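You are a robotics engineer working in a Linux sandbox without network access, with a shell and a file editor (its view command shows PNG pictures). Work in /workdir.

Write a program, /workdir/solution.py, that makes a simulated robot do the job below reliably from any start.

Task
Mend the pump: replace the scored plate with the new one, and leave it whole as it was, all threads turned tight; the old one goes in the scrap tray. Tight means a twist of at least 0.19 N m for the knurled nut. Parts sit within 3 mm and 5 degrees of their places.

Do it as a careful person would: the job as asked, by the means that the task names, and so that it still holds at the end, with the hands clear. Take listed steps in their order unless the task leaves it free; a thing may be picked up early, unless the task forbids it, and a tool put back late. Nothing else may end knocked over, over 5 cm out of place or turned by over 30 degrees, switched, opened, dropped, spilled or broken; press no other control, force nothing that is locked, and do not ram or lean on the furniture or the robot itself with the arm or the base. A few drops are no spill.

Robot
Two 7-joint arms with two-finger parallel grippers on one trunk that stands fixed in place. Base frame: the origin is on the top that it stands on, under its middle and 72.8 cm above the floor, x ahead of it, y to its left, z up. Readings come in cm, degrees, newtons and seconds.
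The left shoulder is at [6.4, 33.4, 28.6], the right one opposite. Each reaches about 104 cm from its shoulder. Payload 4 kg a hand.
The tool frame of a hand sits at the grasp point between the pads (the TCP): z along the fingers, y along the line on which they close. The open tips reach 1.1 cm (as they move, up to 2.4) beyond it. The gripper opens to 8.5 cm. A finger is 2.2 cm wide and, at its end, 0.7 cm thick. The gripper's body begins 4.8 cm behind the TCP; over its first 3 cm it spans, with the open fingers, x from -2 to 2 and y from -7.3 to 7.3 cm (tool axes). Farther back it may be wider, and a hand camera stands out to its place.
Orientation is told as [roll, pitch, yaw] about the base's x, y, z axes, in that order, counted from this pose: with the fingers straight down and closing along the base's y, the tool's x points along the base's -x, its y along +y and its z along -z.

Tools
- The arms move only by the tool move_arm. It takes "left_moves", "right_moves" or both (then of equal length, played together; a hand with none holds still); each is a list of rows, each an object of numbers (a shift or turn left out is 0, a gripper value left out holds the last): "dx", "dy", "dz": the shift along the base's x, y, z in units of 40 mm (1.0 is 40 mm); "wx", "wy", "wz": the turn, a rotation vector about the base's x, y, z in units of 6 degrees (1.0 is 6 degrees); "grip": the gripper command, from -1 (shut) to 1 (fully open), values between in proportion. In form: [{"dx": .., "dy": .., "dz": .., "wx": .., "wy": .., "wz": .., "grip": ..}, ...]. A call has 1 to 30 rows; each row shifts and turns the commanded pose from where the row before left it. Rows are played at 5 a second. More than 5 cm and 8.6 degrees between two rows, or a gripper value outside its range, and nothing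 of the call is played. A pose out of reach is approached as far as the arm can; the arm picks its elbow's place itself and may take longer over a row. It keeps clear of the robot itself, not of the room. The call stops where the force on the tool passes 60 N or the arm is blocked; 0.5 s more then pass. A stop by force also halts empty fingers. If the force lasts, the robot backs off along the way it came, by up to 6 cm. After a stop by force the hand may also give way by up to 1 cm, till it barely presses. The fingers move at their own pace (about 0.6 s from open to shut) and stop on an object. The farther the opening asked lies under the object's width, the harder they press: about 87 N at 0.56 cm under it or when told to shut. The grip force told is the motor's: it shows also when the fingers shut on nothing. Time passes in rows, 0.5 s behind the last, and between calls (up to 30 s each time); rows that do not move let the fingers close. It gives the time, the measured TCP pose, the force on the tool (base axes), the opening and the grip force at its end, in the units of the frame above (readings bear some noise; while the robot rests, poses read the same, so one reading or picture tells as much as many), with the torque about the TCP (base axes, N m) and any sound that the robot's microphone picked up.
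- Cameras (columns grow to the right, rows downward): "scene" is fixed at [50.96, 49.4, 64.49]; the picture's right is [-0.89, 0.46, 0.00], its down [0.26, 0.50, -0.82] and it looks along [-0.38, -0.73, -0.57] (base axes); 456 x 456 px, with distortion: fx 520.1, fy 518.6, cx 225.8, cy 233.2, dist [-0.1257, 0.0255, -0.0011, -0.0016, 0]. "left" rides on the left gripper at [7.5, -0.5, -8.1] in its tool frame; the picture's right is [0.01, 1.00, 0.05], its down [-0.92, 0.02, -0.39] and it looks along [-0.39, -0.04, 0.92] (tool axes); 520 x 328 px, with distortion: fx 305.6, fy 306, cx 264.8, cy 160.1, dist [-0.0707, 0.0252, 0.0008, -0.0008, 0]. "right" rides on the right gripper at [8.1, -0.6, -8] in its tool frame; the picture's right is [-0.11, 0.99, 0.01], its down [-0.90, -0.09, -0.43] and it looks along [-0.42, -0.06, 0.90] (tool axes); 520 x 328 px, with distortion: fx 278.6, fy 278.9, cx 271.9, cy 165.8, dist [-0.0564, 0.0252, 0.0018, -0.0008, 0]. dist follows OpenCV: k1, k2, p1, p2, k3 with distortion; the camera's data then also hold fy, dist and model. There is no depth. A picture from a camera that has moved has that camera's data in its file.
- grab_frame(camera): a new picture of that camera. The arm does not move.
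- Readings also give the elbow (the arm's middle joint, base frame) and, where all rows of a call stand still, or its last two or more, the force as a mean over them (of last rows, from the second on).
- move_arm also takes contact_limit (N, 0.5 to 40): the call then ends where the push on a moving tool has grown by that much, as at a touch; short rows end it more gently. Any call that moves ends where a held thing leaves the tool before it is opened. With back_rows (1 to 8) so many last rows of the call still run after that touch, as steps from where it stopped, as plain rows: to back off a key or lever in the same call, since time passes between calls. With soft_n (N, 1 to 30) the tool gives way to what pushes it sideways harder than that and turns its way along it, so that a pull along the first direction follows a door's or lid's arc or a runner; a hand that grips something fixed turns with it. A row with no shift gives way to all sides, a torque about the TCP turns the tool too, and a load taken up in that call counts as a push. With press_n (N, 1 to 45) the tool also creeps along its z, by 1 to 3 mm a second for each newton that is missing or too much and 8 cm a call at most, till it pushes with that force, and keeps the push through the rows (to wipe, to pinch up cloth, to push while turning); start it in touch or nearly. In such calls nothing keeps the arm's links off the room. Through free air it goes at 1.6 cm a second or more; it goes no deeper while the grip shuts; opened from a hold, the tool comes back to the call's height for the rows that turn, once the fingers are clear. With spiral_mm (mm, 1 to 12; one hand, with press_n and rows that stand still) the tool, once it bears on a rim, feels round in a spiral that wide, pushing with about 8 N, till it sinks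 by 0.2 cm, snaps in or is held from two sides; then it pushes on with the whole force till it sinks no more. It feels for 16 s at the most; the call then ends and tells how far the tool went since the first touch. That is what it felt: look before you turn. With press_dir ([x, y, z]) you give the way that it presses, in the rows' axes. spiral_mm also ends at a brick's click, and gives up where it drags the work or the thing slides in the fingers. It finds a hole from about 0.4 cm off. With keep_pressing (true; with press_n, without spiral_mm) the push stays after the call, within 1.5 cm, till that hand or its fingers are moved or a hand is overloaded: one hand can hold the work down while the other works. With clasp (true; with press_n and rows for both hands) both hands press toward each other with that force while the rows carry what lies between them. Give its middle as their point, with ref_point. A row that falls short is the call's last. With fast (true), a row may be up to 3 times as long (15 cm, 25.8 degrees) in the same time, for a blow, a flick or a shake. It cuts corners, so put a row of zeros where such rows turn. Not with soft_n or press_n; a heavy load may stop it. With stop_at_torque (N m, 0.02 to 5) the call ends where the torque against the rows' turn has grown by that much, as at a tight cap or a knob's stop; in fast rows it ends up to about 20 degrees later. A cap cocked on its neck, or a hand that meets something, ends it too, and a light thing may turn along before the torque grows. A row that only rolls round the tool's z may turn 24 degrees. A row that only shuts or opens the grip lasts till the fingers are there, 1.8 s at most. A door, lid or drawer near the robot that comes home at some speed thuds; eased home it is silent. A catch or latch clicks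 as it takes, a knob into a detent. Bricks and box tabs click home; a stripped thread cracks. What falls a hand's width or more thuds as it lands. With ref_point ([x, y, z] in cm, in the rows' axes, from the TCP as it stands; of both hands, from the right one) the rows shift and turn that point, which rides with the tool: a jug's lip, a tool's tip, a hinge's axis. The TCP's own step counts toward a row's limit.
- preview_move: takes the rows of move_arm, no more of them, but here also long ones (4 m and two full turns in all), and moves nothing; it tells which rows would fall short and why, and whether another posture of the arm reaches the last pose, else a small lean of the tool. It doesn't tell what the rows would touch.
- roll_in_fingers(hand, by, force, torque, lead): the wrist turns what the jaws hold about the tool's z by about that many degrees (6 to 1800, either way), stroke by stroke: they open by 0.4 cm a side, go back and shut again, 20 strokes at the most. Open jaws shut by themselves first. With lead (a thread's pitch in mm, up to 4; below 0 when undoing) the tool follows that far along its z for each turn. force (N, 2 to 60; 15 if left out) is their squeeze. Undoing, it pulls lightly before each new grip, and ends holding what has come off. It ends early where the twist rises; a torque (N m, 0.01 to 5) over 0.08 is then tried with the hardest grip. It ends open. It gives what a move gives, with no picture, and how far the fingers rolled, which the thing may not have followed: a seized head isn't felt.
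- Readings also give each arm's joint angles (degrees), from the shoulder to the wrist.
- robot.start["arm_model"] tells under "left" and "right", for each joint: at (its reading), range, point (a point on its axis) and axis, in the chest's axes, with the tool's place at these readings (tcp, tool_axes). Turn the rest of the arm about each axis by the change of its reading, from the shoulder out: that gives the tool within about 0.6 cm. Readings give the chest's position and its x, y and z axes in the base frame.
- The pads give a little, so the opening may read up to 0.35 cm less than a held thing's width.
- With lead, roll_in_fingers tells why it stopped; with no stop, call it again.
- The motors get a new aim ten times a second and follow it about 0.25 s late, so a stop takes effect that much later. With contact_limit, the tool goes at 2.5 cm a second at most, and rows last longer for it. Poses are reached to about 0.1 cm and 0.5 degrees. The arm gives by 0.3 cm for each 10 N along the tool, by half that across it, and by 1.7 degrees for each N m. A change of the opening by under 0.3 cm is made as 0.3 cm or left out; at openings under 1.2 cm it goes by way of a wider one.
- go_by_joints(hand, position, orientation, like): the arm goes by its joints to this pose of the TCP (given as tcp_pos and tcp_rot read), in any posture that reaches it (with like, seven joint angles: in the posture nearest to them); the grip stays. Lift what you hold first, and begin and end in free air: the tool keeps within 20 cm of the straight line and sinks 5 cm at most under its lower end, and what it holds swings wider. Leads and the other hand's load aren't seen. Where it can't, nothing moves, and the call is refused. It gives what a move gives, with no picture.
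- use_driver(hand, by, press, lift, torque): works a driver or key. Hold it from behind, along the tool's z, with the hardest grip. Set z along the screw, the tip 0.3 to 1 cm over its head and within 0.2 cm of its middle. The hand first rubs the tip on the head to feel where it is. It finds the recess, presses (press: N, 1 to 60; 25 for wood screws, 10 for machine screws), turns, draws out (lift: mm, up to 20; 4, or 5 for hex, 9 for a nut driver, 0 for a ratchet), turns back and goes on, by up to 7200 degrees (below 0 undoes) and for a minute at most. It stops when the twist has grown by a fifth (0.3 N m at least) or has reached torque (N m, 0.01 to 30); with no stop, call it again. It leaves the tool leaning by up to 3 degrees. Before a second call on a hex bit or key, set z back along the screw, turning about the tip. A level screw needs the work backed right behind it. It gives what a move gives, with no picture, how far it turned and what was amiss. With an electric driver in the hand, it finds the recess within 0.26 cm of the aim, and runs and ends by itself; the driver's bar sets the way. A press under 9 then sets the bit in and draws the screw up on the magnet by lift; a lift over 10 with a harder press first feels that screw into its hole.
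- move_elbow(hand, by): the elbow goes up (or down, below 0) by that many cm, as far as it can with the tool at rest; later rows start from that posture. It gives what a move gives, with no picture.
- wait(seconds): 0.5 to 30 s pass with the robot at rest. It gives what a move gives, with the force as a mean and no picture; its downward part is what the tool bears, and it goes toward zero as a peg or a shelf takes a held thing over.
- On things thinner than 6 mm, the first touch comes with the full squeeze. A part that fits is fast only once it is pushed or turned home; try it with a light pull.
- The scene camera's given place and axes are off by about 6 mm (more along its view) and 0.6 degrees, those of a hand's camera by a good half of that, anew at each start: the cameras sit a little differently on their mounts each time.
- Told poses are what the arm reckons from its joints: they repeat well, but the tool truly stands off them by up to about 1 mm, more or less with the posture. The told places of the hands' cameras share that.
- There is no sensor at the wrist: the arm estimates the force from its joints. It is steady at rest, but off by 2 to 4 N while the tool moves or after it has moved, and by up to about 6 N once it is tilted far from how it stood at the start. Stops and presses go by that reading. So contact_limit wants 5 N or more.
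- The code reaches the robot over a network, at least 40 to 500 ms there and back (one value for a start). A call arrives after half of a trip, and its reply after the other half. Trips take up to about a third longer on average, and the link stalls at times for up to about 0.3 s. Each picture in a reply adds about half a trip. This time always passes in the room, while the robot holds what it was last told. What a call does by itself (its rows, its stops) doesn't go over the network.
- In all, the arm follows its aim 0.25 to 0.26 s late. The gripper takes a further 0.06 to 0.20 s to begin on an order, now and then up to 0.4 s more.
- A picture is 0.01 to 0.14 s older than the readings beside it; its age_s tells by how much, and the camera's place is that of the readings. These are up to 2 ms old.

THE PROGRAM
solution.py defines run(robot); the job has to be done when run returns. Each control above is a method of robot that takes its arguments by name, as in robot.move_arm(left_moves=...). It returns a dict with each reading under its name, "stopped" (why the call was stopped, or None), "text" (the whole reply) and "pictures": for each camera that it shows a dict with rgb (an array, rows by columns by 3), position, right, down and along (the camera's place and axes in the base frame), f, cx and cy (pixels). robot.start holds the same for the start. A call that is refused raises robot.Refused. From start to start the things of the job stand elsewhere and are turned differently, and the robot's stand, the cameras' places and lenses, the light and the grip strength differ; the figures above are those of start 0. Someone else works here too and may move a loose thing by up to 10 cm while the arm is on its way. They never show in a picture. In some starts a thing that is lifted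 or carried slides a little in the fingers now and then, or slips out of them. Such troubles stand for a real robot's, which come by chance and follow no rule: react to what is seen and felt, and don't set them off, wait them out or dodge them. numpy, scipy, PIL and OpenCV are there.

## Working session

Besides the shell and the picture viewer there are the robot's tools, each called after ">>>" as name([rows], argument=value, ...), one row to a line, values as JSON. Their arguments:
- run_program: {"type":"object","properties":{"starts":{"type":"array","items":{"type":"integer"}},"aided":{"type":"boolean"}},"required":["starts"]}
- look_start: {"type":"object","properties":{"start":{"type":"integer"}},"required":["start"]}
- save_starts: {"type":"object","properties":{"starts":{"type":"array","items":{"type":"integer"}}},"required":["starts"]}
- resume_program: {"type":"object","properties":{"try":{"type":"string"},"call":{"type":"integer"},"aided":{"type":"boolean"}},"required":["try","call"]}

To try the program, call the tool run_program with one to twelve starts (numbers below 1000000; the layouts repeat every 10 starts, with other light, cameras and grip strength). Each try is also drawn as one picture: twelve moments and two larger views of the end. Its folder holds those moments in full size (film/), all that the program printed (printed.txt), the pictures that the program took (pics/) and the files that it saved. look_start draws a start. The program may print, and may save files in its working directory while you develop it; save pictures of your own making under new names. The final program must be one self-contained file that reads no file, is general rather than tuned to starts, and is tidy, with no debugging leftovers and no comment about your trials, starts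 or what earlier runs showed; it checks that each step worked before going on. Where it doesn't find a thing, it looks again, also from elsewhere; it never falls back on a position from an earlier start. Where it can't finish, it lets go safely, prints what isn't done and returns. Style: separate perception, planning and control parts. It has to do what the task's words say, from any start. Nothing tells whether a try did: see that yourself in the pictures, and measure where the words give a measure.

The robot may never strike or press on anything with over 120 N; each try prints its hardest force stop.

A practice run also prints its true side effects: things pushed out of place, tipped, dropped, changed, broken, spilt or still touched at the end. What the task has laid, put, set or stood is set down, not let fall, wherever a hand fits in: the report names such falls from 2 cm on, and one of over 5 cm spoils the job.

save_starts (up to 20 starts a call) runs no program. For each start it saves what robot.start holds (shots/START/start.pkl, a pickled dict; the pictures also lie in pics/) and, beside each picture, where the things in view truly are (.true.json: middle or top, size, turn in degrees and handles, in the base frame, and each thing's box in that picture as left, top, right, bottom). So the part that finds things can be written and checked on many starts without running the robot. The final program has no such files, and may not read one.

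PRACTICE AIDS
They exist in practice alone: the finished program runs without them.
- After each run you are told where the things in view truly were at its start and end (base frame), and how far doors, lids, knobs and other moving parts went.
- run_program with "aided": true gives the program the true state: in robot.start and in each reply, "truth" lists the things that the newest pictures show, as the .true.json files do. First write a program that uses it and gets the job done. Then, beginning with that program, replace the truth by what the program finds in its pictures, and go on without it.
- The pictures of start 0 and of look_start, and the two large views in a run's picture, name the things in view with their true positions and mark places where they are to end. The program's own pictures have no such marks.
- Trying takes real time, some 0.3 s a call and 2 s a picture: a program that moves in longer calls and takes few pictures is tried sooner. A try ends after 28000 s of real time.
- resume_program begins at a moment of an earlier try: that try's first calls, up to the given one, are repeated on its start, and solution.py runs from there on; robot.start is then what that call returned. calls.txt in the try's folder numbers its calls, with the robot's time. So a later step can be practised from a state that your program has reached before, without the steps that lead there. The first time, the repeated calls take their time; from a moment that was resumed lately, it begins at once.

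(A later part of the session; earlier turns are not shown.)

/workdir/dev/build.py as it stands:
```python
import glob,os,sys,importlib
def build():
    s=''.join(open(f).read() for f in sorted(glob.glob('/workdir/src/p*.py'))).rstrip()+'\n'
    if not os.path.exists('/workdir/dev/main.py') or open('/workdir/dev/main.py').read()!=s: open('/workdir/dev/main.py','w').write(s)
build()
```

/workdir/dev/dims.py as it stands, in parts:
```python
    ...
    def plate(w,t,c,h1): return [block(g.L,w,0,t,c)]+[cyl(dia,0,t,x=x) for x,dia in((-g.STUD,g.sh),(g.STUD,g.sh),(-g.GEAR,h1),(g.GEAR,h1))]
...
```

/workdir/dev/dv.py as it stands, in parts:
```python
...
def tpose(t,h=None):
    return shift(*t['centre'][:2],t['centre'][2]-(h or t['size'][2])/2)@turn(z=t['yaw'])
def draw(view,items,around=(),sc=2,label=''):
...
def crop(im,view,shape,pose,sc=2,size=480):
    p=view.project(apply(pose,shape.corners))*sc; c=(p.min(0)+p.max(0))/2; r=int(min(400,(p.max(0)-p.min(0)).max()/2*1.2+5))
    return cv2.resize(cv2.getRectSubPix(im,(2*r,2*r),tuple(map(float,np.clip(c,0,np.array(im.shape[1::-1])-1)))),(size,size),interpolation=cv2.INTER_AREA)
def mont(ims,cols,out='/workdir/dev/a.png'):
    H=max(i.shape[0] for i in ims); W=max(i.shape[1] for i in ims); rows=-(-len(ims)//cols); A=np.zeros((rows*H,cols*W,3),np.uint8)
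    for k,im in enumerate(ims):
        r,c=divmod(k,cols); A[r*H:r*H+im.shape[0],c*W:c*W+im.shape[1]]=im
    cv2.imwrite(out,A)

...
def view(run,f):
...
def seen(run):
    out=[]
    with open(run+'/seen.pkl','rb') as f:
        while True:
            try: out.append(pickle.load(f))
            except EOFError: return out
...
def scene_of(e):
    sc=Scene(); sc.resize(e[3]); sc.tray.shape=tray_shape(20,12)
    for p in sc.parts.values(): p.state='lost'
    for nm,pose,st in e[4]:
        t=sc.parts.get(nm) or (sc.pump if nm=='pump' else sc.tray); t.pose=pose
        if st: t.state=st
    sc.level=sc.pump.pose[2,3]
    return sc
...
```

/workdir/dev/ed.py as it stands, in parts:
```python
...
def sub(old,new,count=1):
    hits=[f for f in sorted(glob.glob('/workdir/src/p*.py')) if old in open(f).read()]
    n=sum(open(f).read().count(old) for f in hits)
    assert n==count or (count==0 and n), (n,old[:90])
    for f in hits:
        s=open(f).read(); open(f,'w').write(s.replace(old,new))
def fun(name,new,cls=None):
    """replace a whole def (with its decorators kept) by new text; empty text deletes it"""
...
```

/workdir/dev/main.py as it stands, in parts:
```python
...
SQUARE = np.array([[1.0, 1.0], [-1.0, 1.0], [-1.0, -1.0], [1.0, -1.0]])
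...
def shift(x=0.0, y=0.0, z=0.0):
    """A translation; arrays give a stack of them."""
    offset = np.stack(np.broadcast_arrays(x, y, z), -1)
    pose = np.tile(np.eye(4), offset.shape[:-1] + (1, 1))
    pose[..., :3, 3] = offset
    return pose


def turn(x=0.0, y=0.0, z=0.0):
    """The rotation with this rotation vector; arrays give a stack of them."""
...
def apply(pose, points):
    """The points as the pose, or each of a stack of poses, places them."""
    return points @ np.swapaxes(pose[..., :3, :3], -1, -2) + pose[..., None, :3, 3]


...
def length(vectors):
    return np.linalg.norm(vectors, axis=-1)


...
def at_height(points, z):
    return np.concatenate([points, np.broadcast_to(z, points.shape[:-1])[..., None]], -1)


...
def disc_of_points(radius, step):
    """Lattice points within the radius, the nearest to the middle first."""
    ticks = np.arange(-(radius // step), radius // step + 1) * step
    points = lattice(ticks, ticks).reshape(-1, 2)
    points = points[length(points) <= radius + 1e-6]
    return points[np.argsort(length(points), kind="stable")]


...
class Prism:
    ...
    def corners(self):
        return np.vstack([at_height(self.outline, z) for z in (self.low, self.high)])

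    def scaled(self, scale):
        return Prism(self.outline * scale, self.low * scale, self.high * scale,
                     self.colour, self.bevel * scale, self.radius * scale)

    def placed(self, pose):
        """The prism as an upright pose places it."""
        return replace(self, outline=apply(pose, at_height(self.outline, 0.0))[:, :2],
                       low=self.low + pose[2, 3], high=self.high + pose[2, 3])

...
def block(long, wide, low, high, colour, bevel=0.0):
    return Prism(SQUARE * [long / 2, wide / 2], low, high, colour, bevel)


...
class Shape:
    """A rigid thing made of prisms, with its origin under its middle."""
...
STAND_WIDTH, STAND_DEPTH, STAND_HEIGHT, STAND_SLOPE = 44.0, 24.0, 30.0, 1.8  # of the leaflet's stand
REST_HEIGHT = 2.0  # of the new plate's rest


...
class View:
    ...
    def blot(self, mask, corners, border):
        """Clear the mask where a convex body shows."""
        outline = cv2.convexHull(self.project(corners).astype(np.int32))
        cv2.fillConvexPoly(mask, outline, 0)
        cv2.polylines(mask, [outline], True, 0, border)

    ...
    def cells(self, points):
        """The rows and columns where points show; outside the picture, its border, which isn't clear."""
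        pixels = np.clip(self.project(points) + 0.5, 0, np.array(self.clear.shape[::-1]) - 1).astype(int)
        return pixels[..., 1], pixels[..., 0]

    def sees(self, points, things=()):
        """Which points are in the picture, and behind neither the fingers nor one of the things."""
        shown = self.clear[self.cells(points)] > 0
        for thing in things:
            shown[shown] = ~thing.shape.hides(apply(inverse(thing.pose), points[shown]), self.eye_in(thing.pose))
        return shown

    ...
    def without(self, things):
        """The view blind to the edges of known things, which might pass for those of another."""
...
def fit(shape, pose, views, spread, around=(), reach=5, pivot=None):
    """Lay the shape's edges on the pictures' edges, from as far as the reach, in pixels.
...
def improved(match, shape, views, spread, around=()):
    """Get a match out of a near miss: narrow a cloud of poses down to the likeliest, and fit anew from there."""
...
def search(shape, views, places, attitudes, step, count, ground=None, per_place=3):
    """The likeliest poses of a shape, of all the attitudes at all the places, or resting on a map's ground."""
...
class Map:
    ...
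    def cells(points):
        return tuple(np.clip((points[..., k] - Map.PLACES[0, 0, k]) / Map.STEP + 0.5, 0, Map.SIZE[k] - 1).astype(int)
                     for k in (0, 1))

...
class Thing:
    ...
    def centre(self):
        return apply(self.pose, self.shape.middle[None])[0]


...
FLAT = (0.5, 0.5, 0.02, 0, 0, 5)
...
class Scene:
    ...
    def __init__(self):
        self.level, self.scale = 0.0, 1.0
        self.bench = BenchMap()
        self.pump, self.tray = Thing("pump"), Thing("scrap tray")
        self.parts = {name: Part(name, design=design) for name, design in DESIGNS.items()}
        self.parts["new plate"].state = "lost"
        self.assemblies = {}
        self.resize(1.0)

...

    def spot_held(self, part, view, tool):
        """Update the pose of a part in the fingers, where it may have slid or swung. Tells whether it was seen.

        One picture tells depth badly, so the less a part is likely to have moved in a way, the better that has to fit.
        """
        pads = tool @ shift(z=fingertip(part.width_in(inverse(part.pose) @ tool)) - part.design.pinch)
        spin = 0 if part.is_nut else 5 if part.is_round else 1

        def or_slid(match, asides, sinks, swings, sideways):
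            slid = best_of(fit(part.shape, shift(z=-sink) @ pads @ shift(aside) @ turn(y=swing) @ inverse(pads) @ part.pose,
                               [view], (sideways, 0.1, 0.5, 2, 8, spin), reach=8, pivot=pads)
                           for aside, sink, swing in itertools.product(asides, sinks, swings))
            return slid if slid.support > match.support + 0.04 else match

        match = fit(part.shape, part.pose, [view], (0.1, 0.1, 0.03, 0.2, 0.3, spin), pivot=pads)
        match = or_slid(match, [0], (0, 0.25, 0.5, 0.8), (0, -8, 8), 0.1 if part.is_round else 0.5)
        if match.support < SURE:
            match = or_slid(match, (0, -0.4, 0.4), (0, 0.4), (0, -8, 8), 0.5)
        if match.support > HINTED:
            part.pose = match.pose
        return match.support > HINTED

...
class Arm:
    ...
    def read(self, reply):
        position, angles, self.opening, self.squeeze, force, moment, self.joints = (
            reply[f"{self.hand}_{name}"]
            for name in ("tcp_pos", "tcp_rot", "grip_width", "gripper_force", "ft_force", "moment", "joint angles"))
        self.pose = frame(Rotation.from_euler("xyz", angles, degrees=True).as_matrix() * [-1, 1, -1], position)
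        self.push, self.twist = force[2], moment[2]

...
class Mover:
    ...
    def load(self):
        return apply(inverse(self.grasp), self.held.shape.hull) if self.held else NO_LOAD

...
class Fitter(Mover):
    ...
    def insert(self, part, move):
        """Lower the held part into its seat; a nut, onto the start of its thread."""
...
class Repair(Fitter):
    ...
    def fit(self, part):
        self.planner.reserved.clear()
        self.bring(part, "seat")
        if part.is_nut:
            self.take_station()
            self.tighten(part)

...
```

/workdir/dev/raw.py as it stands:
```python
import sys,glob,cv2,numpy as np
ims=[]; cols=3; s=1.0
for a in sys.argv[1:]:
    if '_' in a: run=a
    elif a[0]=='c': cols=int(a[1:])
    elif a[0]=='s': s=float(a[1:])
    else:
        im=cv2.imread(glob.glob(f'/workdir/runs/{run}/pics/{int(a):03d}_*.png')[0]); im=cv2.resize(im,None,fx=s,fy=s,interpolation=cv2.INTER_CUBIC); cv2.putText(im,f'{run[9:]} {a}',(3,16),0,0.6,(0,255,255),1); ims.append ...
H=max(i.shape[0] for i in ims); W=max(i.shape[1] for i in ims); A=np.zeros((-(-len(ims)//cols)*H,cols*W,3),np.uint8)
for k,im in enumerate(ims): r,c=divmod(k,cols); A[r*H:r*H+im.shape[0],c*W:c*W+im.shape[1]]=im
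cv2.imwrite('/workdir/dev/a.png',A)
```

View /workdir/dev/b.png

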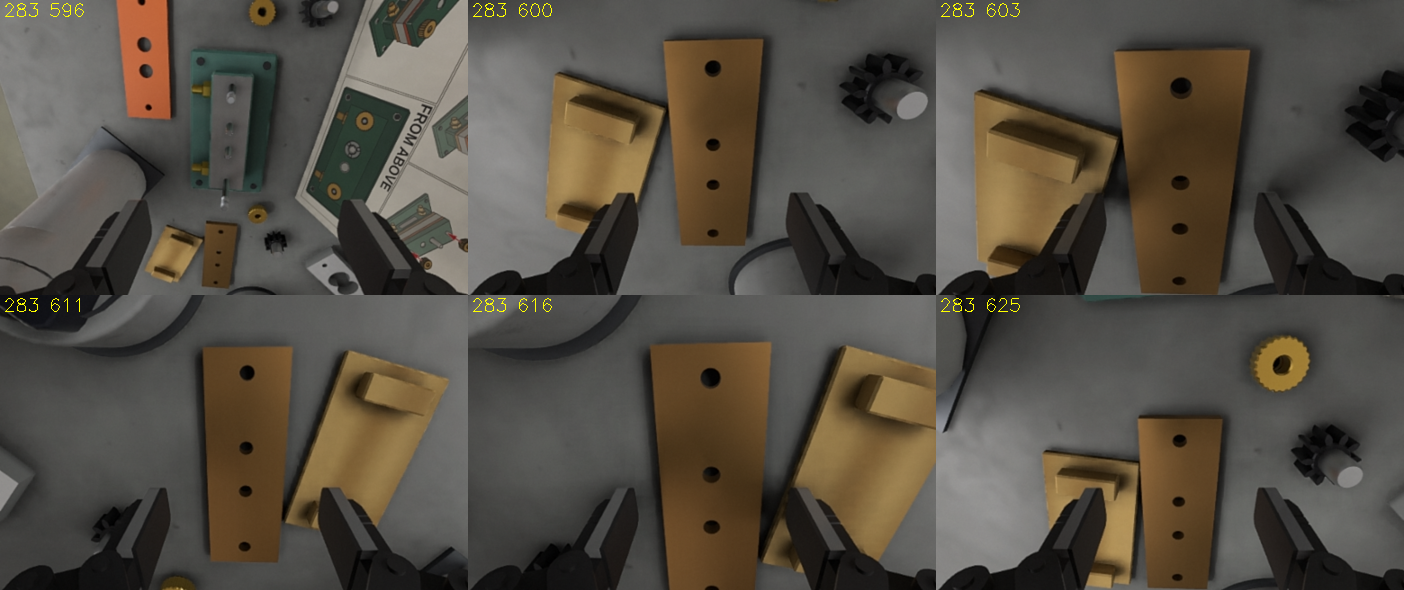

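```bash
cd /workdir && cat > dev/restpos.py <<'E'
import sys,glob,json,numpy as np
def rel(p,r):
    a=np.radians(r['yaw']); d=np.array(p['centre'][:2])-r['centre'][:2]
    return "%5.1f %5.1f yaw %4.0f z %.1f tilt %2d"%(d@[np.cos(a),np.sin(a)],d@[-np.sin(a),np.cos(a)],(p['yaw']-r['yaw']+90)%180-90,p['foot_top_z'][0]-r['foot_top_z'][0],p['tilt'])
for run in sorted(glob.glob('runs/02[4-9]_start*')):
    seq=[]
    for f in sorted(glob.glob(run+'/pics/*.true.json'),key=lambda f:int(f.split('/')[-1].split('_')[0])):
        T=json.load(open(f)) or []
        p=[t for t in T if t['name']=='new plate']; r=[t for t in T if t['name']=='plate rest']
        if p and r: seq.append((int(f.split('/')[-1].split('_')[0]),p[0],r[0]))
    if not seq: continue
    n,p,r=seq[0]
    last=[s for s in seq if s[1]['centre'][2]<2.5]
    n2,p2,r2=last[-1]
    print(run[5:],r['size'],p['size'][0],'|',rel(p,r),'|',n2,rel(p2,r2),'| pm %.1f rm %.1f'%(np.linalg.norm(np.subtract(p['centre'],p2['centre'])),np.linalg.norm(np.subtract(r['centre'],r2['centre']))))
E
python dev/restpos.py; python dev/raw.py s0.8 c3 029_start278 569 572 577 581 587 598
```

```text
024_start222 [11.8, 6.4, 1.6] 13.7 |   6.1   4.6 yaw   49 z 0.0 tilt  9 | 497   6.1   4.6 yaw   49 z 0.0 tilt  9 | pm 0.0 rm 0.0
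024_start225 [11.7, 6.4, 1.5] 13.8 |   3.7  -6.6 yaw   48 z 0.0 tilt 20 | 350   3.7  -6.6 yaw   48 z 0.0 tilt 20 | pm 0.0 rm 0.0
024_start227 [10.9, 5.9, 1.5] 14.6 |  -5.4  -0.1 yaw  -52 z 0.0 tilt 12 | 481  -5.4  -0.1 yaw  -52 z 0.0 tilt 12 | pm 0.0 rm 0.0
025_start230 [10.4, 5.6, 1.5] 14.7 |  -3.3  -0.0 yaw  -23 z 1.6 tilt  0 | 620  -3.3  -0.0 yaw  -23 z 1.6 tilt  0 | pm 0.0 rm 0.0
025_start231 [11.0, 6.0, 1.5] 14.0 |  -1.5  -3.1 yaw    5 z 0.0 tilt 21 | 623 -13.1  -6.2 yaw  -73 z 1.5 tilt 180 | pm 4.4 rm 7.4
025_start232 [11.8, 6.4, 1.6] 13.7 |   6.1   4.6 yaw   49 z 0.0 tilt  9 | 573   6.0   4.5 yaw   49 z 1.5 tilt 10 | pm 1.4 rm 0.0
025_start233 [11.0, 6.0, 1.5] 14.0 |  -3.2   6.3 yaw   21 z 0.0 tilt  6 | 1084  -3.2   6.3 yaw   21 z 0.0 tilt  6 | pm 0.0 rm 0.0
025_start234 [11.0, 6.0, 1.4] 14.2 |  -2.2  -3.9 yaw   44 z 0.0 tilt  9 | 548  -2.2  -3.9 yaw   44 z 0.0 tilt  9 | pm 0.0 rm 0.0
025_start235 [11.7, 6.4, 1.5] 13.8 |  -2.5  -1.5 yaw   -6 z 1.5 tilt  0 | 637  -2.6  -1.6 yaw   -6 z 1.5 tilt  1 | pm 0.1 rm 0.1
025_start236 [10.3, 5.6, 1.6] 14.1 |  -2.6  -1.9 yaw   59 z 0.5 tilt 24 | 686 -14.7  -6.2 yaw   54 z 1.5 tilt  0 | pm 14.1 rm 1.7
025_start237 [10.9, 5.9, 1.5] 14.6 |  -5.4  -0.1 yaw  -52 z 0.0 tilt 12 | 587  -5.4  -0.1 yaw  -52 z 0.0 tilt 12 | pm 0.0 rm 0.0
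025_start239 [11.5, 6.3, 1.4] 13.8 |   1.8   2.6 yaw   30 z 0.0 tilt 13 | 588   1.9   8.9 yaw   18 z 1.6 tilt  0 | pm 7.2 rm 1.0
026_start240 [10.4, 5.6, 1.5] 14.7 |  -3.3  -0.0 yaw  -23 z 1.6 tilt  0 | 639  -3.3  -0.0 yaw  -23 z 1.6 tilt  0 | pm 0.0 rm 0.0
026_start241 [11.0, 6.0, 1.5] 14.0 |  -1.4  -3.1 yaw    5 z 0.0 tilt 21 | 523  -1.4  -3.2 yaw    5 z 1.6 tilt 21 | pm 1.7 rm 0.1
026_start242 [11.8, 6.4, 1.6] 13.7 |   6.1   4.6 yaw   49 z 0.0 tilt  9 | 605   6.1   4.6 yaw   49 z 1.4 tilt 10 | pm 1.4 rm 0.0
026_start243 [11.0, 6.0, 1.5] 14.0 |  -3.2   6.2 yaw   22 z 0.0 tilt  6 | 579  -3.2   6.2 yaw   22 z 0.0 tilt  6 | pm 0.0 rm 0.0
026_start244 [11.0, 6.0, 1.4] 14.2 |  -2.1  -3.9 yaw   44 z 0.0 tilt  9 | 559  -2.1  -3.9 yaw   44 z 0.0 tilt  9 | pm 0.0 rm 0.0
026_start245 [11.7, 6.4, 1.5] 13.8 |   4.4  -6.9 yaw   42 z 0.0 tilt  7 | 626   4.5  -7.0 yaw   42 z 1.6 tilt  6 | pm 1.6 rm 0.0
026_start246 [10.3, 5.6, 1.6] 14.1 |  -2.7  -1.8 yaw   59 z 0.5 tilt 24 | 710 -16.5  -6.4 yaw   55 z 1.5 tilt  0 | pm 13.8 rm 0.8
026_start247 [10.9, 5.9, 1.5] 14.6 |  -5.4  -0.1 yaw  -52 z 0.0 tilt 12 | 593  -5.4  -0.1 yaw  -52 z 0.0 tilt 12 | pm 0.0 rm 0.0
026_start248 [11.6, 6.3, 1.5] 14.6 |   0.6   2.1 yaw    9 z 0.0 tilt 23 | 638  -2.8  10.4 yaw   17 z 0.0 tilt  0 | pm 1.7 rm 7.9
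026_start249 [11.5, 6.3, 1.4] 13.8 |   1.8   2.6 yaw   31 z 0.0 tilt 13 | 582   1.8   2.6 yaw   30 z 1.5 tilt 13 | pm 1.5 rm 0.0
026_start253 [11.0, 6.0, 1.5] 14.0 |  -3.1   6.2 yaw   22 z 0.0 tilt  6 | 583  -3.1   6.2 yaw   22 z 0.0 tilt  6 | pm 0.0 rm 0.0
028_start262 [11.8, 6.4, 1.6] 13.7 |   6.1   4.6 yaw   49 z 0.0 tilt  9 | 131   6.1   4.6 yaw   49 z 0.0 tilt  9 | pm 0.0 rm 0.0
029_start270 [10.4, 5.6, 1.5] 14.7 |  -3.4   0.0 yaw  -23 z 1.6 tilt  0 | 602  -3.4   0.0 yaw  -23 z 1.6 tilt  0 | pm 0.0 rm 0.0
029_start271 [11.0, 6.0, 1.5] 14.0 |  -1.5  -3.1 yaw    5 z 0.0 tilt 21 | 540  -1.5  -3.2 yaw    5 z 1.6 tilt 20 | pm 1.6 rm 0.0
029_start272 [11.8, 6.4, 1.6] 13.7 |   6.1   4.6 yaw   49 z 0.0 tilt  9 | 711  12.8  10.4 yaw   60 z 1.5 tilt  0 | pm 9.7 rm 1.2
029_start274 [11.0, 6.0, 1.4] 14.2 |  -2.3  -3.9 yaw   44 z 0.0 tilt  9 | 544  -2.3  -3.9 yaw   44 z 0.0 tilt  9 | pm 0.0 rm 0.0
029_start275 [11.7, 6.4, 1.5] 13.8 |   4.0  -6.7 yaw   45 z 0.0 tilt  8 | 629   4.0  -6.7 yaw   45 z 0.0 tilt  8 | pm 0.0 rm 0.0
029_start276 [10.3, 5.6, 1.6] 14.1 |  -2.6  -1.9 yaw   59 z 0.5 tilt 24 | 692 -15.9  -6.2 yaw   60 z 1.4 tilt  0 | pm 13.9 rm 0.1
029_start277 [10.9, 5.9, 1.5] 14.6 |  -5.4  -0.1 yaw  -52 z 0.0 tilt 12 | 590  -5.4  -0.1 yaw  -52 z 0.0 tilt 12 | pm 0.0 rm 0.0
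029_start278 [11.6, 6.3, 1.5] 14.6 |  -0.3   6.2 yaw    5 z 0.0 tilt  0 | 608   0.6   9.0 yaw  -30 z 0.0 tilt  0 | pm 4.5 rm 6.2
029_start279 [11.5, 6.3, 1.4] 13.8 |   1.8   2.6 yaw   31 z 0.0 tilt 13 | 603   2.0   2.6 yaw   31 z 1.6 tilt 13 | pm 1.5 rm 0.0
029_start283 [11.0, 6.0, 1.5] 14.0 |  -3.1   6.6 yaw   20 z 0.0 tilt  0 | 778  -0.6   5.7 yaw   -1 z 0.0 tilt  0 | pm 0.5 rm 1.8
029_start286 [10.3, 5.6, 1.6] 14.1 |  -2.7  -1.9 yaw   59 z 0.5 tilt 24 | 678 -22.5  -7.7 yaw   54 z 1.4 tilt  0 | pm 21.5 rm 1.0
```

View /workdir/dev/a.png

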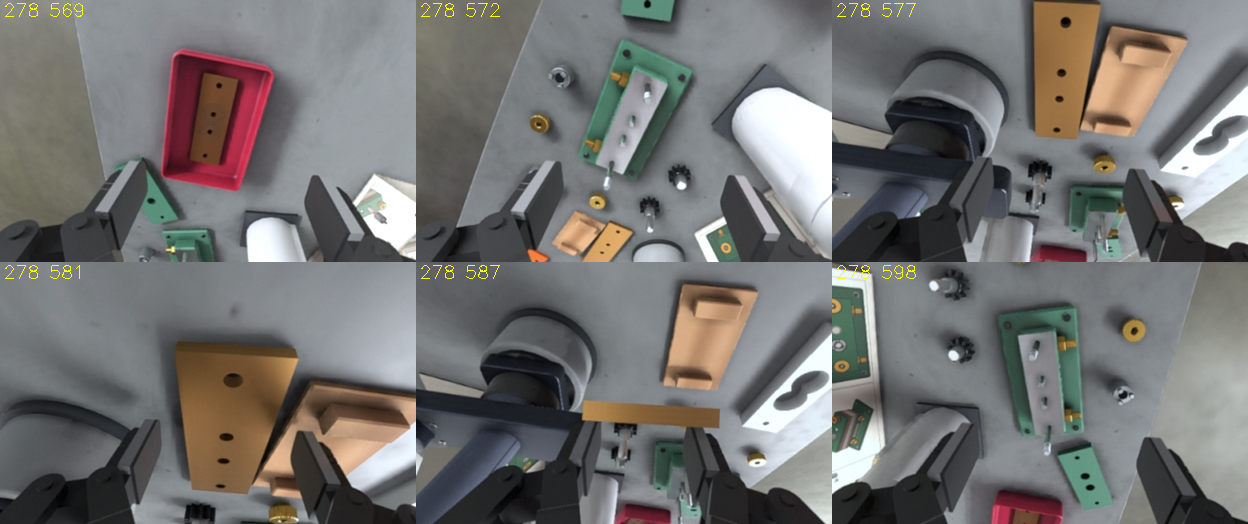

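```bash
cd /workdir && cat > dev/restdim.py <<'E'
from dv import *
from scipy.optimize import minimize
def rest(L,W,t,bx,bl,bw,H):
    return Shape([block(L,W,0,t,'brass'),*[block(bl,bw,t,H,'brass').placed(shift(s*bx)) for s in (-1,1)]])
sets=[('029_start283',[600,603,611,616]),('029_start278',[577,581])]
ims=[]
for run,ns in sets:
  for n in ns:
    v=view('runs/'+run,n); t=T(v.f,'plate rest')[0]; s=t['size'][0]/11
    sh=rest(11*s,6*s,0.4,3.75*s,1.2*s,3.6*s,t['size'][2]); pose=tpose(t)
    m=fit(sh,pose,[v],FLAT)
    ims.append(crop(draw(v,[(sh,m.pose)],sc=3,label=f'{m.support:.2f}'),v,sh,m.pose,sc=3,size=520)); print(n,m.support,(m.pose-pose)[:3,3])
mont(ims,3)
E
python dev/restdim.py
```

```text
600 0.4564392669475819 [ 0.   -0.08 -0.  ]
603 0.41734682443601306 [ 0.01 -0.13 -0.01]
611 0.3481195034370008 [-0.04 -0.04  0.  ]
616 0.5080618830046734 [-0.12 -0.1   0.  ]
577 0.49759170574101896 [ 0.   -0.17 -0.  ]
581 0.35671997748187784 [ 0.07  0.14 -0.  ]
```

View /workdir/dev/a.png

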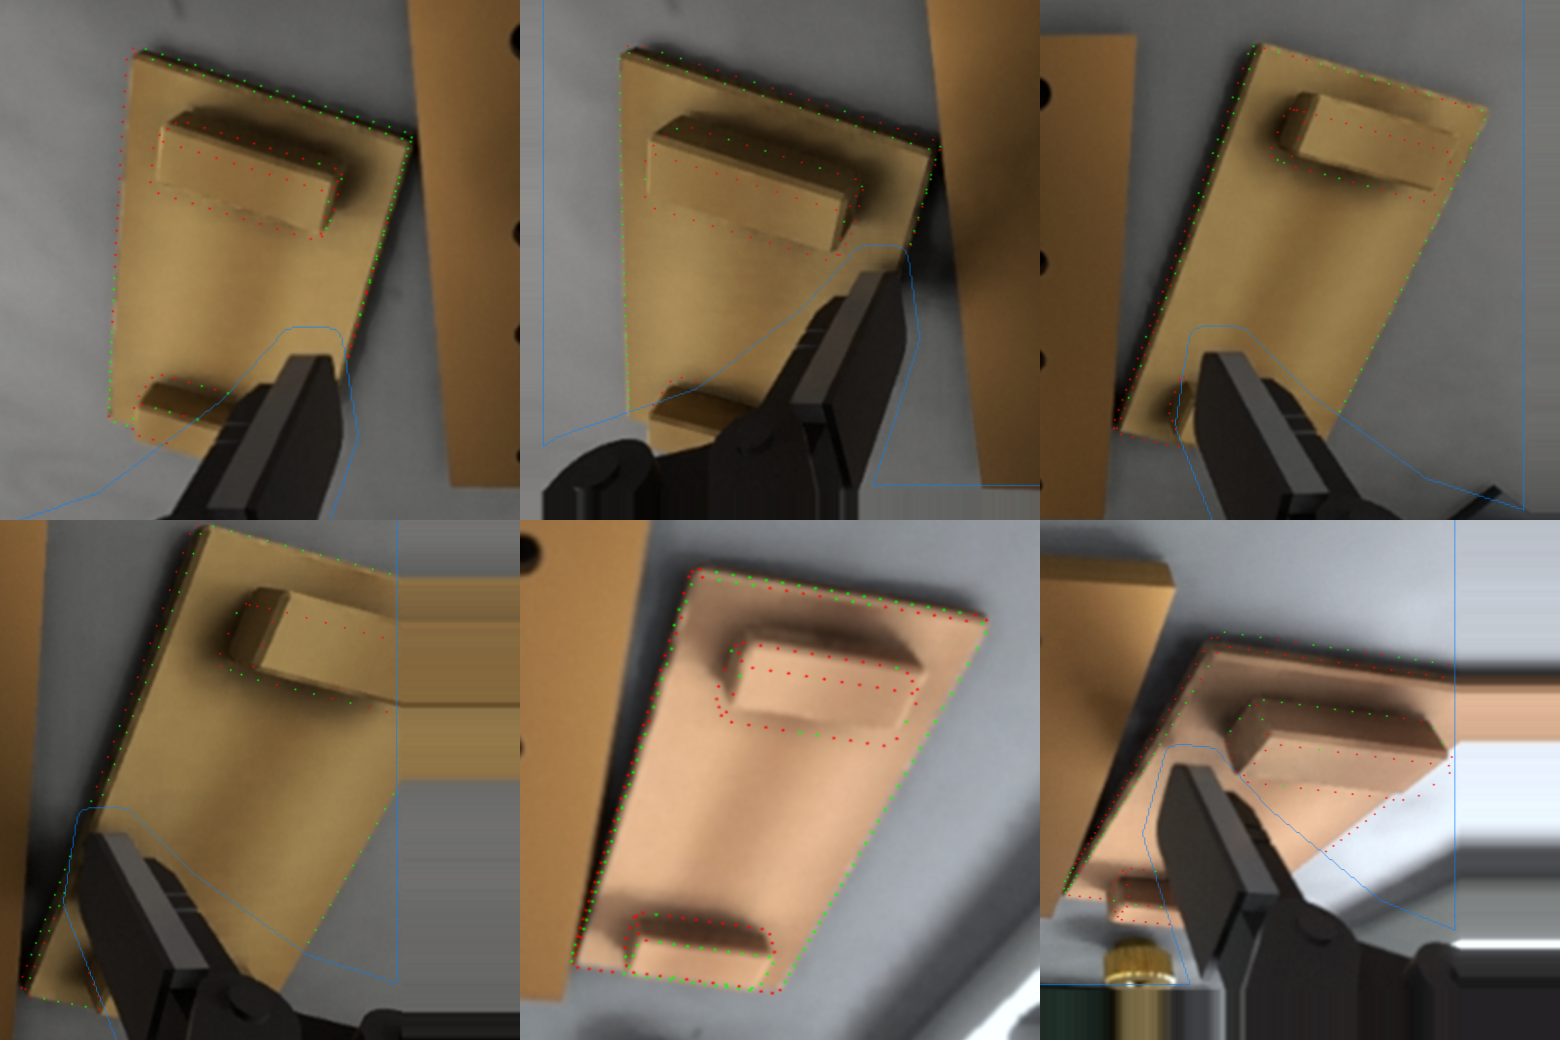

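```bash
cd /workdir && cat > dev/restdim.py <<'E'
from dv import *
def rest(s,sz,L,W,t,bx,bl,bw,H,bev):
    return Shape([block(L*s,W*s,0,t*sz,'brass',bev),*[block(bl*s,bw*s,t*sz,H*sz,'brass',bev).placed(shift(k*bx*s)) for k in (-1,1)]])
sets=[('029_start283',[600,603,611,616]),('029_start278',[577,587])]
V=[(view('runs/'+run,n)) for run,ns in sets for n in ns]
def score(p):
    out=[]
    for v in V:
        t=T(v.f,'plate rest')[0]; sh=rest(t['size'][0]/11,1,*p); out.append(fit(sh,tpose(t),[v],FLAT).support)
    return np.mean(out)
p=np.array([11,6,0.4,4.0,1.2,3.6,1.5,0.0]); best=score(p); print(best)
for it in range(3):
    for k in range(8):
        for d in (-0.2,-0.1,-0.05,0.05,0.1,0.2):
            q=p.copy(); q[k]+=d
            if q[k]<0: continue
            s=score(q)
            if s>best+0.002: best,pb=s,q; p=q
    print(best,p)
# colours
for run in sorted(glob.glob('runs/02[69]_start*')):
    fs=[f for f in sorted(glob.glob(run+'/pics/*.png'),key=lambda f:int(f.split('/')[-1].split('_')[0])) if 'scene' not in f and os.path.exists(f[:-4]+'.pk') and T(f,'plate rest')]
    hs=[]
    for f in fs[-25:]:
        v=view(run,f); t=T(f,'plate rest')[0]; pts=apply(tpose(t),np.array([[x,y,0.4] for x in(-2,0,2) for y in (-2,0,2)]))
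        if v.sees(pts).all(): hs.append(np.median(cv2.cvtColor(v.image,cv2.COLOR_RGB2HSV)[v.cells(pts)],0))
    if hs: print(run[5:],np.median(hs,0),len(hs))
E
python dev/restdim.py
```

```text
0.5451955810832071
0.63978209302322 [11.05  5.9   0.4   4.    1.25  3.5   1.45  0.  ]
0.6485451661214773 [11.05  5.9   0.4   3.95  1.3   3.5   1.45  0.  ]
0.6485451661214773 [11.05  5.9   0.4   3.95  1.3   3.5   1.45  0.  ]
026_start241 [29.62  0.43  1.41] 1
026_start242 [28.44  0.38  1.44] 1
026_start246 [35.86  0.49  1.33] 1
026_start253 [38.79  0.39  1.55] 2
029_start272 [28.3   0.51  1.43] 2
029_start278 [29.27  0.41  1.69] 3
029_start283 [37.69  0.48  1.92] 6
029_start286 [37.72  0.5   1.79] 1
```

```bash
cd /workdir && cat dev/ed.py; grep -n "new plate" runs/029_start286/log.txt | cut -c1-170 | head -32; sed -n '/^def wrap\|^def logged\|for name in/,+6p' dev/shim.py | head -70
```

```text
import glob
def sub(old,new,count=1):
    hits=[f for f in sorted(glob.glob('/workdir/src/p*.py')) if old in open(f).read()]
    n=sum(open(f).read().count(old) for f in hits)
    assert n==count or (count==0 and n), (n,old[:90])
    for f in hits:
        s=open(f).read(); open(f,'w').write(s.replace(old,new))
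def fun(name,new,cls=None):
    """replace a whole def (with its decorators kept) by new text; empty text deletes it"""
    import ast
    for f in sorted(glob.glob('/workdir/src/p*.py')):
        s=open(f).read(); t=ast.parse(s)
        for top in t.body:
            nodes=[top] if cls is None else top.body if isinstance(top,ast.ClassDef) and top.name==cls else []
            for n in nodes:
                if isinstance(n,(ast.FunctionDef,ast.ClassDef)) and n.name==name:
                    L=s.split('\n'); a,b=n.lineno-1,n.end_lineno
                    if not new:
                        a-=len(n.decorator_list)
                        while L[a-1]=='': a-=1
                    L[a:b]=new.strip('\n').split('\n') if new else []; open(f,'w').write('\n'.join(L)); return
    raise KeyError(name)
65:  find new plate
69:    086_left.png locate new plate 1 22 | 0.81 (20.37,-44.60,1.60 h98.8 t23.3) ERR [ 0.05 -0.02  0.18] yaw -0.2 truetilt 24 3s
98:    plan move new plate seat Move(161,right,bench,(28.00,-33.00,0.01 h-81.2 t0.0)) 0.1s
683:STEP #522 t=906 real=1679,312MB fit new plate
684:    plan move new plate seat Move(160,right,bench,(28.00,-33.00,0.01 h-81.2 t0.0)) 0.1s
685:  pick new plate Move(160,right,bench,(28.00,-33.00,0.01 h-81.2 t0.0))
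717:  close_on new plate (0.77,0.00,2.46 h180.0 t155.0)
721:    609_right.png spot new plate True 0.87/0.87/0.87x1 loose (20.37,-44.61,1.50 h-81.2 t23.7)  ERR [ 0.05 -0.02  0.08] yaw -0.2 truetilt 24 0.0s
726:    614_right.png spot new plate True 0.08/0.80/0.11x9 loose (18.96,-44.72,1.11 h-74.1 t15.5)  ERR [-0.02 -0.02  0.01] yaw 0.9 truetilt 16 0.2s
727:MISHAP #563 the new plate has moved
728:Trying anew, as the new plate has moved.
737:    plan move new plate seat Move(172,right,bench,(28.00,-31.00,-0.01 h-74.1 t0.0)) 0.1s
738:  pick new plate Move(172,right,bench,(28.00,-31.00,-0.01 h-74.1 t0.0))
739:  close_on new plate (4.62,0.00,2.44 h180.0 t160.0)
743:    626_right.png spot new plate True 0.88/0.88/0.88x1 loose (19.06,-44.67,1.11 h-73.8 t15.8)  ERR [-0.02  0.03  0.01] yaw 0.2 truetilt 16 0.0s
747:    630_right.png spot new plate True 0.24/0.81/0.31x9 loose (19.40,-44.32,1.05 h-70.6 t13.8)  ERR [ 0.02 -0.03  0.04] yaw 0.4 truetilt 15 0.2s
748:MISHAP #578 the new plate has moved
749:Trying anew, as the new plate has moved.
752:    plan move new plate seat Move(173,right,bench,(28.00,-33.00,-0.01 h-85.6 t0.0)) 0.1s
753:  pick new plate Move(173,right,bench,(28.00,-33.00,-0.01 h-85.6 t0.0))
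754:  close_on new plate (0.91,0.00,2.46 h180.0 t150.0)
757:    635_right.png spot new plate True 0.87/0.87/0.87x1 loose (19.37,-44.28,1.06 h-70.6 t14.2)  ERR [-0.    0.02  0.05] yaw 0.4 truetilt 15 0.0s
762:    640_right.png spot new plate True 0.79/0.79/0.79x1 loose (19.40,-44.28,1.06 h-70.6 t14.1)  ERR [0.02 0.02 0.05] yaw 0.4 truetilt 15 0.0s
765:    643_right.png spot_held new plate True 0.75/0.75/0.26x13 held (19.36,-44.26,2.48 h-70.6 t14.1)  ERR [-0.01  0.04 -0.02] yaw 0.4 truetilt 15 0.1s
766:    plan move new plate seat Move(103,right,bench,(28.00,-33.00,-0.01 h-85.6 t0.0)) 0.1s
767:  put new plate Move(103,right,bench,(28.00,-33.00,-0.01 h-85.6 t0.0))
768:  set_down new plate Move(103,right,bench,(28.00,-33.00,-0.01 h-85.6 t0.0))
770:    646_right.png spot_held new plate True 0.75/0.75/0.28x13 held (28.07,-33.03,1.50 h-85.4 t0.3)  ERR [0.07 0.07 0.01] yaw -0.4 truetilt 1 0.1s
774:    650_right.png spot new plate True 0.87/0.87/0.87x1 loose (27.98,-33.05,0.01 h-85.8 t0.3)  ERR [-0.02  0.05  0.02] yaw 0.2 truetilt 0 0.0s
775:    plan move new plate seat Move(25,left,seat,(14.12,-14.48,3.40 h-84.2 t0.0)) 0.0s
776:  pick new plate Move(25,left,seat,(14.12,-14.48,3.40 h-84.2 t0.0))
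784:  close_on new plate (0.00,0.00,2.20 h0.0 t180.0)
```

```bash
cd /workdir && python - <<'E'
import sys; sys.path.insert(0,'dev')
from ed import *
sub('''REST_HEIGHT = 2.0  # of the new plate's rest
''','''REST = [block(11.0, 5.95, 0, 0.4, "brass"), *[block(1.25, 3.5, 0.4, 1.5, "brass").placed(shift(x)) for x in (-4, 4)]]
REST_SHAPES = [Shape([prism.scaled(size) for prism in REST]) for size in (1.0, 0.94, 0.97, 1.03, 1.06)]  # the new plate's
REST_HEIGHT = 2.0
''')
sub('''        self.pump, self.tray = Thing("pump"), Thing("scrap tray")
''','''        self.pump, self.tray, self.rest = Thing("pump"), Thing("scrap tray"), Thing("plate rest")
''')
sub('''    def spot_held(self, part, view, tool):''','''    def spot_rest(self, part, views):
        """See whether the new plate's rest lies under or beside the part, where it may bar the fingers."""
        around = self.around(part.pose, [])
        blinded = [view.without(around) for view in views]
        places = at_height(part.centre[:2] + disc_of_points(part.shape.radius + 6, 0.7), self.level)
        starts = search(REST_SHAPES[0], blinded, places, turn(z=np.arange(0, 180, 6)), 0.7, 8)
        matches = [(fit(shape, start, blinded, FLAT, around, 8), shape) for shape in REST_SHAPES for start in starts]
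        return sorted(matches, key=lambda m: -m[0].support)

    def spot_held(self, part, view, tool):''')
E
cat > dev/rest.py <<'E'
from dv import *
import re
mode=sys.argv[1]; ims=[]
for run in sorted(sum([glob.glob(f'runs/{a}*') for a in sys.argv[2:]],[])):
    if not os.path.exists(run+'/log.txt'): continue
    L=open(run+'/log.txt').read()
    if mode=='find': ns=[int(x) for x in re.findall(r'(\d+)_\w+.png locate new plate 1 ',L)][:1]
    else: ns=[int(x) for x in re.findall(r'close_on new plate.*?(\d+)_\w+.png spot new plate',L,re.S)][:1]
    for n in ns:
        v=view(run,n); tp=T(v.f,'new plate'); tr=T(v.f,'plate rest')
        S=[x for x in seen(run) if int(x[0].split('_')[0])>=n and any(nm=='new plate' and st=='loose' for nm,_,st in x[4])][0]
        sc=scene_of(S); p=sc.parts['new plate']; t0=time.time()
        ms=sc.spot_rest(p,[v]); dt=time.time()-t0
        def err(m,sh):
            if not tr: return 99
            t=tr[0]; c=apply(tpose(t),at_height(SQUARE*np.array(t['size'][:2])/2,0.)); d=apply(m.pose,sh.solids[0].corners[:4])
            return length((c[:,None]-d)[...,:2]).min(1).max()
        good=[m for m in ms if err(*m)<0.6]; bad=[m for m in ms if err(*m)>1.0]
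        print(run[5:],n,'best %.2f err %.2f | good %.2f bad %.2f  %.1fs'%(ms[0][0].support,err(*ms[0]),good[0][0].support if good else 0,bad[0][0].support if bad else 0,dt),flush=True)
        if err(*ms[0])>0.6 or ms[0][0].support<0.33: ims.append(crop(draw(v,[(ms[0][1],ms[0][0].pose)],[p],sc=2),v,p.shape,p.pose,size=300)); cv2.putText(ims[-1],run[-3:],(3,16),0,0.6,(0,255,255),1)
if ims: mont(ims[:15],5)
E
python dev/rest.py find 025 026 029
```

```text
025_start230 93 best 0.41 err 0.59 | good 0.41 bad 0.30  0.6s
025_start231 92 best 0.49 err 0.62 | good 0.44 bad 0.41  0.6s
025_start232 91 best 0.46 err 1.04 | good 0.00 bad 0.46  0.7s
025_start233 84 best 0.71 err 0.17 | good 0.71 bad 0.31  0.7s
025_start234 89 best 0.59 err 0.23 | good 0.59 bad 0.31  0.6s
025_start235 88 best 0.34 err 2.19 | good 0.00 bad 0.34  0.6s
025_start236 98 best 0.54 err 0.31 | good 0.54 bad 0.35  0.7s
025_start237 86 best 0.63 err 0.16 | good 0.63 bad 0.37  0.6s
025_start239 91 best 0.63 err 0.14 | good 0.63 bad 0.40  0.6s
026_start240 125 best 0.59 err 0.21 | good 0.59 bad 0.43  0.6s
026_start241 87 best 0.33 err 1.76 | good 0.00 bad 0.33  0.6s
026_start242 87 best 0.50 err 1.18 | good 0.41 bad 0.50  0.6s
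026_start243 85 best 0.74 err 0.15 | good 0.74 bad 0.28  0.7s
026_start244 88 best 0.63 err 0.13 | good 0.63 bad 0.31  0.5s
026_start245 87 best 0.62 err 0.21 | good 0.62 bad 0.41  0.6s
026_start246 87 best 0.64 err 0.55 | good 0.64 bad 0.34  0.6s
026_start247 88 best 0.70 err 0.25 | good 0.70 bad 0.41  0.6s
026_start248 86 best 0.66 err 0.18 | good 0.66 bad 0.56  0.6s
026_start249 94 best 0.67 err 0.23 | good 0.67 bad 0.58  0.6s
026_start253 85 best 0.81 err 0.18 | good 0.81 bad 0.38  0.6s
029_start270 93 best 0.64 err 0.16 | good 0.64 bad 0.37  0.6s
029_start271 94 best 0.33 err 5.31 | good 0.00 bad 0.33  0.5s
029_start272 89 best 0.29 err 7.01 | good 0.00 bad 0.29  0.6s
029_start274 93 best 0.65 err 0.12 | good 0.65 bad 0.29  0.6s
029_start275 94 best 0.56 err 0.34 | good 0.56 bad 0.35  0.6s
029_start276 86 best 0.57 err 0.37 | good 0.57 bad 0.35  0.6s
029_start277 86 best 0.60 err 0.26 | good 0.60 bad 0.30  0.6s
029_start278 85 best 0.61 err 0.30 | good 0.61 bad 0.37  0.7s
029_start279 86 best 0.58 err 0.39 | good 0.58 bad 0.37  0.6s
029_start283 129 best 0.75 err 0.14 | good 0.75 bad 0.28  0.7s
029_start286 86 best 0.52 err 0.69 | good 0.44 bad 0.35  0.6s
```

```bash
cd /workdir && python - <<'E'
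import sys; sys.path.insert(0,'dev')
from ed import *
fun('spot_rest','''
    def spot_rest(self, part, views):
        """See whether the new plate's rest lies under or beside the part, where it may bar the fingers."""
        around = self.around(part.pose, [])
        views = [view.without(around) for view in views]
        for view in views:
            view.blot(view.clear, apply(part.pose, part.shape.corners), 3)
        places = at_height(part.centre[:2] + disc_of_points(part.shape.radius + 6, 0.5), self.level)
        matches = [(improved(fit(shape, start, views, FLAT, around), shape, views, FLAT, around), shape) for shape in REST_SHAPES
                   for start in search(shape, views, places, turn(z=np.arange(0, 180, 5)), 0.5, 4)]
        return sorted(matches, key=lambda m: -m[0].support)
''','Scene')
E
python dev/rest.py find 025 026 029
```

```text
025_start230 93 best 0.68 err 0.13 | good 0.68 bad 0.47  3.9s
025_start231 92 best 0.53 err 0.35 | good 0.53 bad 0.42  3.9s
025_start232 91 best 0.71 err 0.31 | good 0.71 bad 0.47  4.4s
025_start233 84 best 0.70 err 0.16 | good 0.70 bad 0.47  4.1s
025_start234 89 best 0.60 err 0.27 | good 0.60 bad 0.37  3.5s
025_start235 88 best 0.53 err 1.47 | good 0.00 bad 0.53  4.0s
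025_start236 98 best 0.69 err 0.30 | good 0.69 bad 0.41  4.4s
025_start237 86 best 0.64 err 0.17 | good 0.64 bad 0.42  4.6s
025_start239 91 best 0.65 err 0.24 | good 0.65 bad 0.43  4.4s
026_start240 125 best 0.58 err 0.22 | good 0.58 bad 0.45  4.1s
026_start241 87 best 0.59 err 0.82 | good 0.57 bad 0.39  4.1s
026_start242 87 best 0.58 err 0.23 | good 0.58 bad 0.46  4.0s
026_start243 85 best 0.74 err 0.15 | good 0.74 bad 0.39  4.4s
026_start244 88 best 0.63 err 0.13 | good 0.63 bad 0.35  3.8s
026_start245 87 best 0.63 err 0.22 | good 0.63 bad 0.44  4.3s
026_start246 87 best 0.69 err 0.32 | good 0.69 bad 0.43  3.7s
026_start247 88 best 0.71 err 0.25 | good 0.71 bad 0.50  4.0s
026_start248 86 best 0.65 err 0.14 | good 0.65 bad 0.56  3.5s
026_start249 94 best 0.68 err 0.22 | good 0.68 bad 0.58  3.8s
026_start253 85 best 0.82 err 0.18 | good 0.82 bad 0.38  4.3s
029_start270 93 best 0.66 err 0.18 | good 0.66 bad 0.42  4.0s
029_start271 94 best 0.59 err 0.37 | good 0.59 bad 0.42  3.6s
029_start272 89 best 0.69 err 0.19 | good 0.69 bad 0.51  3.8s
029_start274 93 best 0.66 err 0.11 | good 0.66 bad 0.36  4.1s
029_start275 94 best 0.59 err 0.22 | good 0.59 bad 0.40  3.9s
029_start276 86 best 0.67 err 0.28 | good 0.67 bad 0.42  4.1s
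029_start277 86 best 0.60 err 0.26 | good 0.60 bad 0.36  4.1s
029_start278 85 best 0.67 err 0.32 | good 0.67 bad 0.53  4.4s
029_start279 86 best 0.70 err 0.18 | good 0.70 bad 0.42  4.3s
029_start283 129 best 0.75 err 0.15 | good 0.75 bad 0.30  4.2s
029_start286 86 best 0.69 err 0.17 | good 0.69 bad 0.38  4.4s
```

```bash
cd /workdir && python dev/rest.py hover 025 026 029
```

```text
025_start230 615 best 0.39 err 5.32 | good 0.00 bad 0.39  4.2s
025_start231 578 best 0.66 err 0.36 | good 0.66 bad 0.54  5.3s
025_start232 562 best 0.46 err 0.50 | good 0.46 bad 0.44  3.5s
025_start233 1079 best 0.55 err 0.22 | good 0.55 bad 0.43  4.5s
025_start234 543 best 0.57 err 0.38 | good 0.57 bad 0.34  4.7s
025_start235 631 best 0.50 err 0.07 | good 0.50 bad 0.43  4.5s
025_start236 634 best 0.60 err 0.17 | good 0.60 bad 0.51  4.9s
025_start237 585 best 0.54 err 0.14 | good 0.54 bad 0.39  4.6s
025_start239 532 best 0.65 err 0.22 | good 0.65 bad 0.34  4.9s
026_start240 632 best 0.47 err 0.41 | good 0.47 bad 0.38  4.5s
026_start241 512 best 0.61 err 0.27 | good 0.61 bad 0.40  4.2s
026_start242 598 best 0.61 err 0.36 | good 0.61 bad 0.44  3.7s
026_start243 576 best 0.70 err 1.12 | good 0.68 bad 0.70  4.9s
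026_start244 556 best 0.59 err 0.34 | good 0.59 bad 0.48  4.3s
026_start245 617 best 0.54 err 0.18 | good 0.54 bad 0.30  4.5s
026_start246 638 best 0.56 err 0.04 | good 0.56 bad 0.40  4.1s
026_start247 587 best 0.50 err 0.21 | good 0.50 bad 0.46  4.8s
026_start248 633 best 0.51 err 0.73 | good 0.49 bad 0.43  5.1s
026_start249 576 best 0.58 err 0.24 | good 0.58 bad 0.52  4.5s
026_start253 578 best 0.61 err 1.23 | good 0.60 bad 0.61  5.0s
029_start270 597 best 0.48 err 5.76 | good 0.00 bad 0.48  5.2s
029_start271 531 best 0.70 err 0.39 | good 0.70 bad 0.40  4.3s
029_start272 663 best 0.58 err 0.23 | good 0.58 bad 0.51  3.5s
029_start274 539 best 0.67 err 0.66 | good 0.65 bad 0.39  5.0s
029_start275 627 best 0.51 err 0.16 | good 0.51 bad 0.43  4.8s
029_start276 640 best 0.57 err 0.12 | good 0.57 bad 0.42  4.8s
029_start277 585 best 0.48 err 0.25 | good 0.48 bad 0.34  3.9s
029_start278 577 best 0.53 err 0.35 | good 0.53 bad 0.38  4.3s
029_start279 597 best 0.58 err 0.23 | good 0.58 bad 0.46  4.1s
029_start283 600 best 0.68 err 0.12 | good 0.68 bad 0.50  4.7s
029_start286 609 best 0.57 err 0.16 | good 0.57 bad 0.49  4.6s
```

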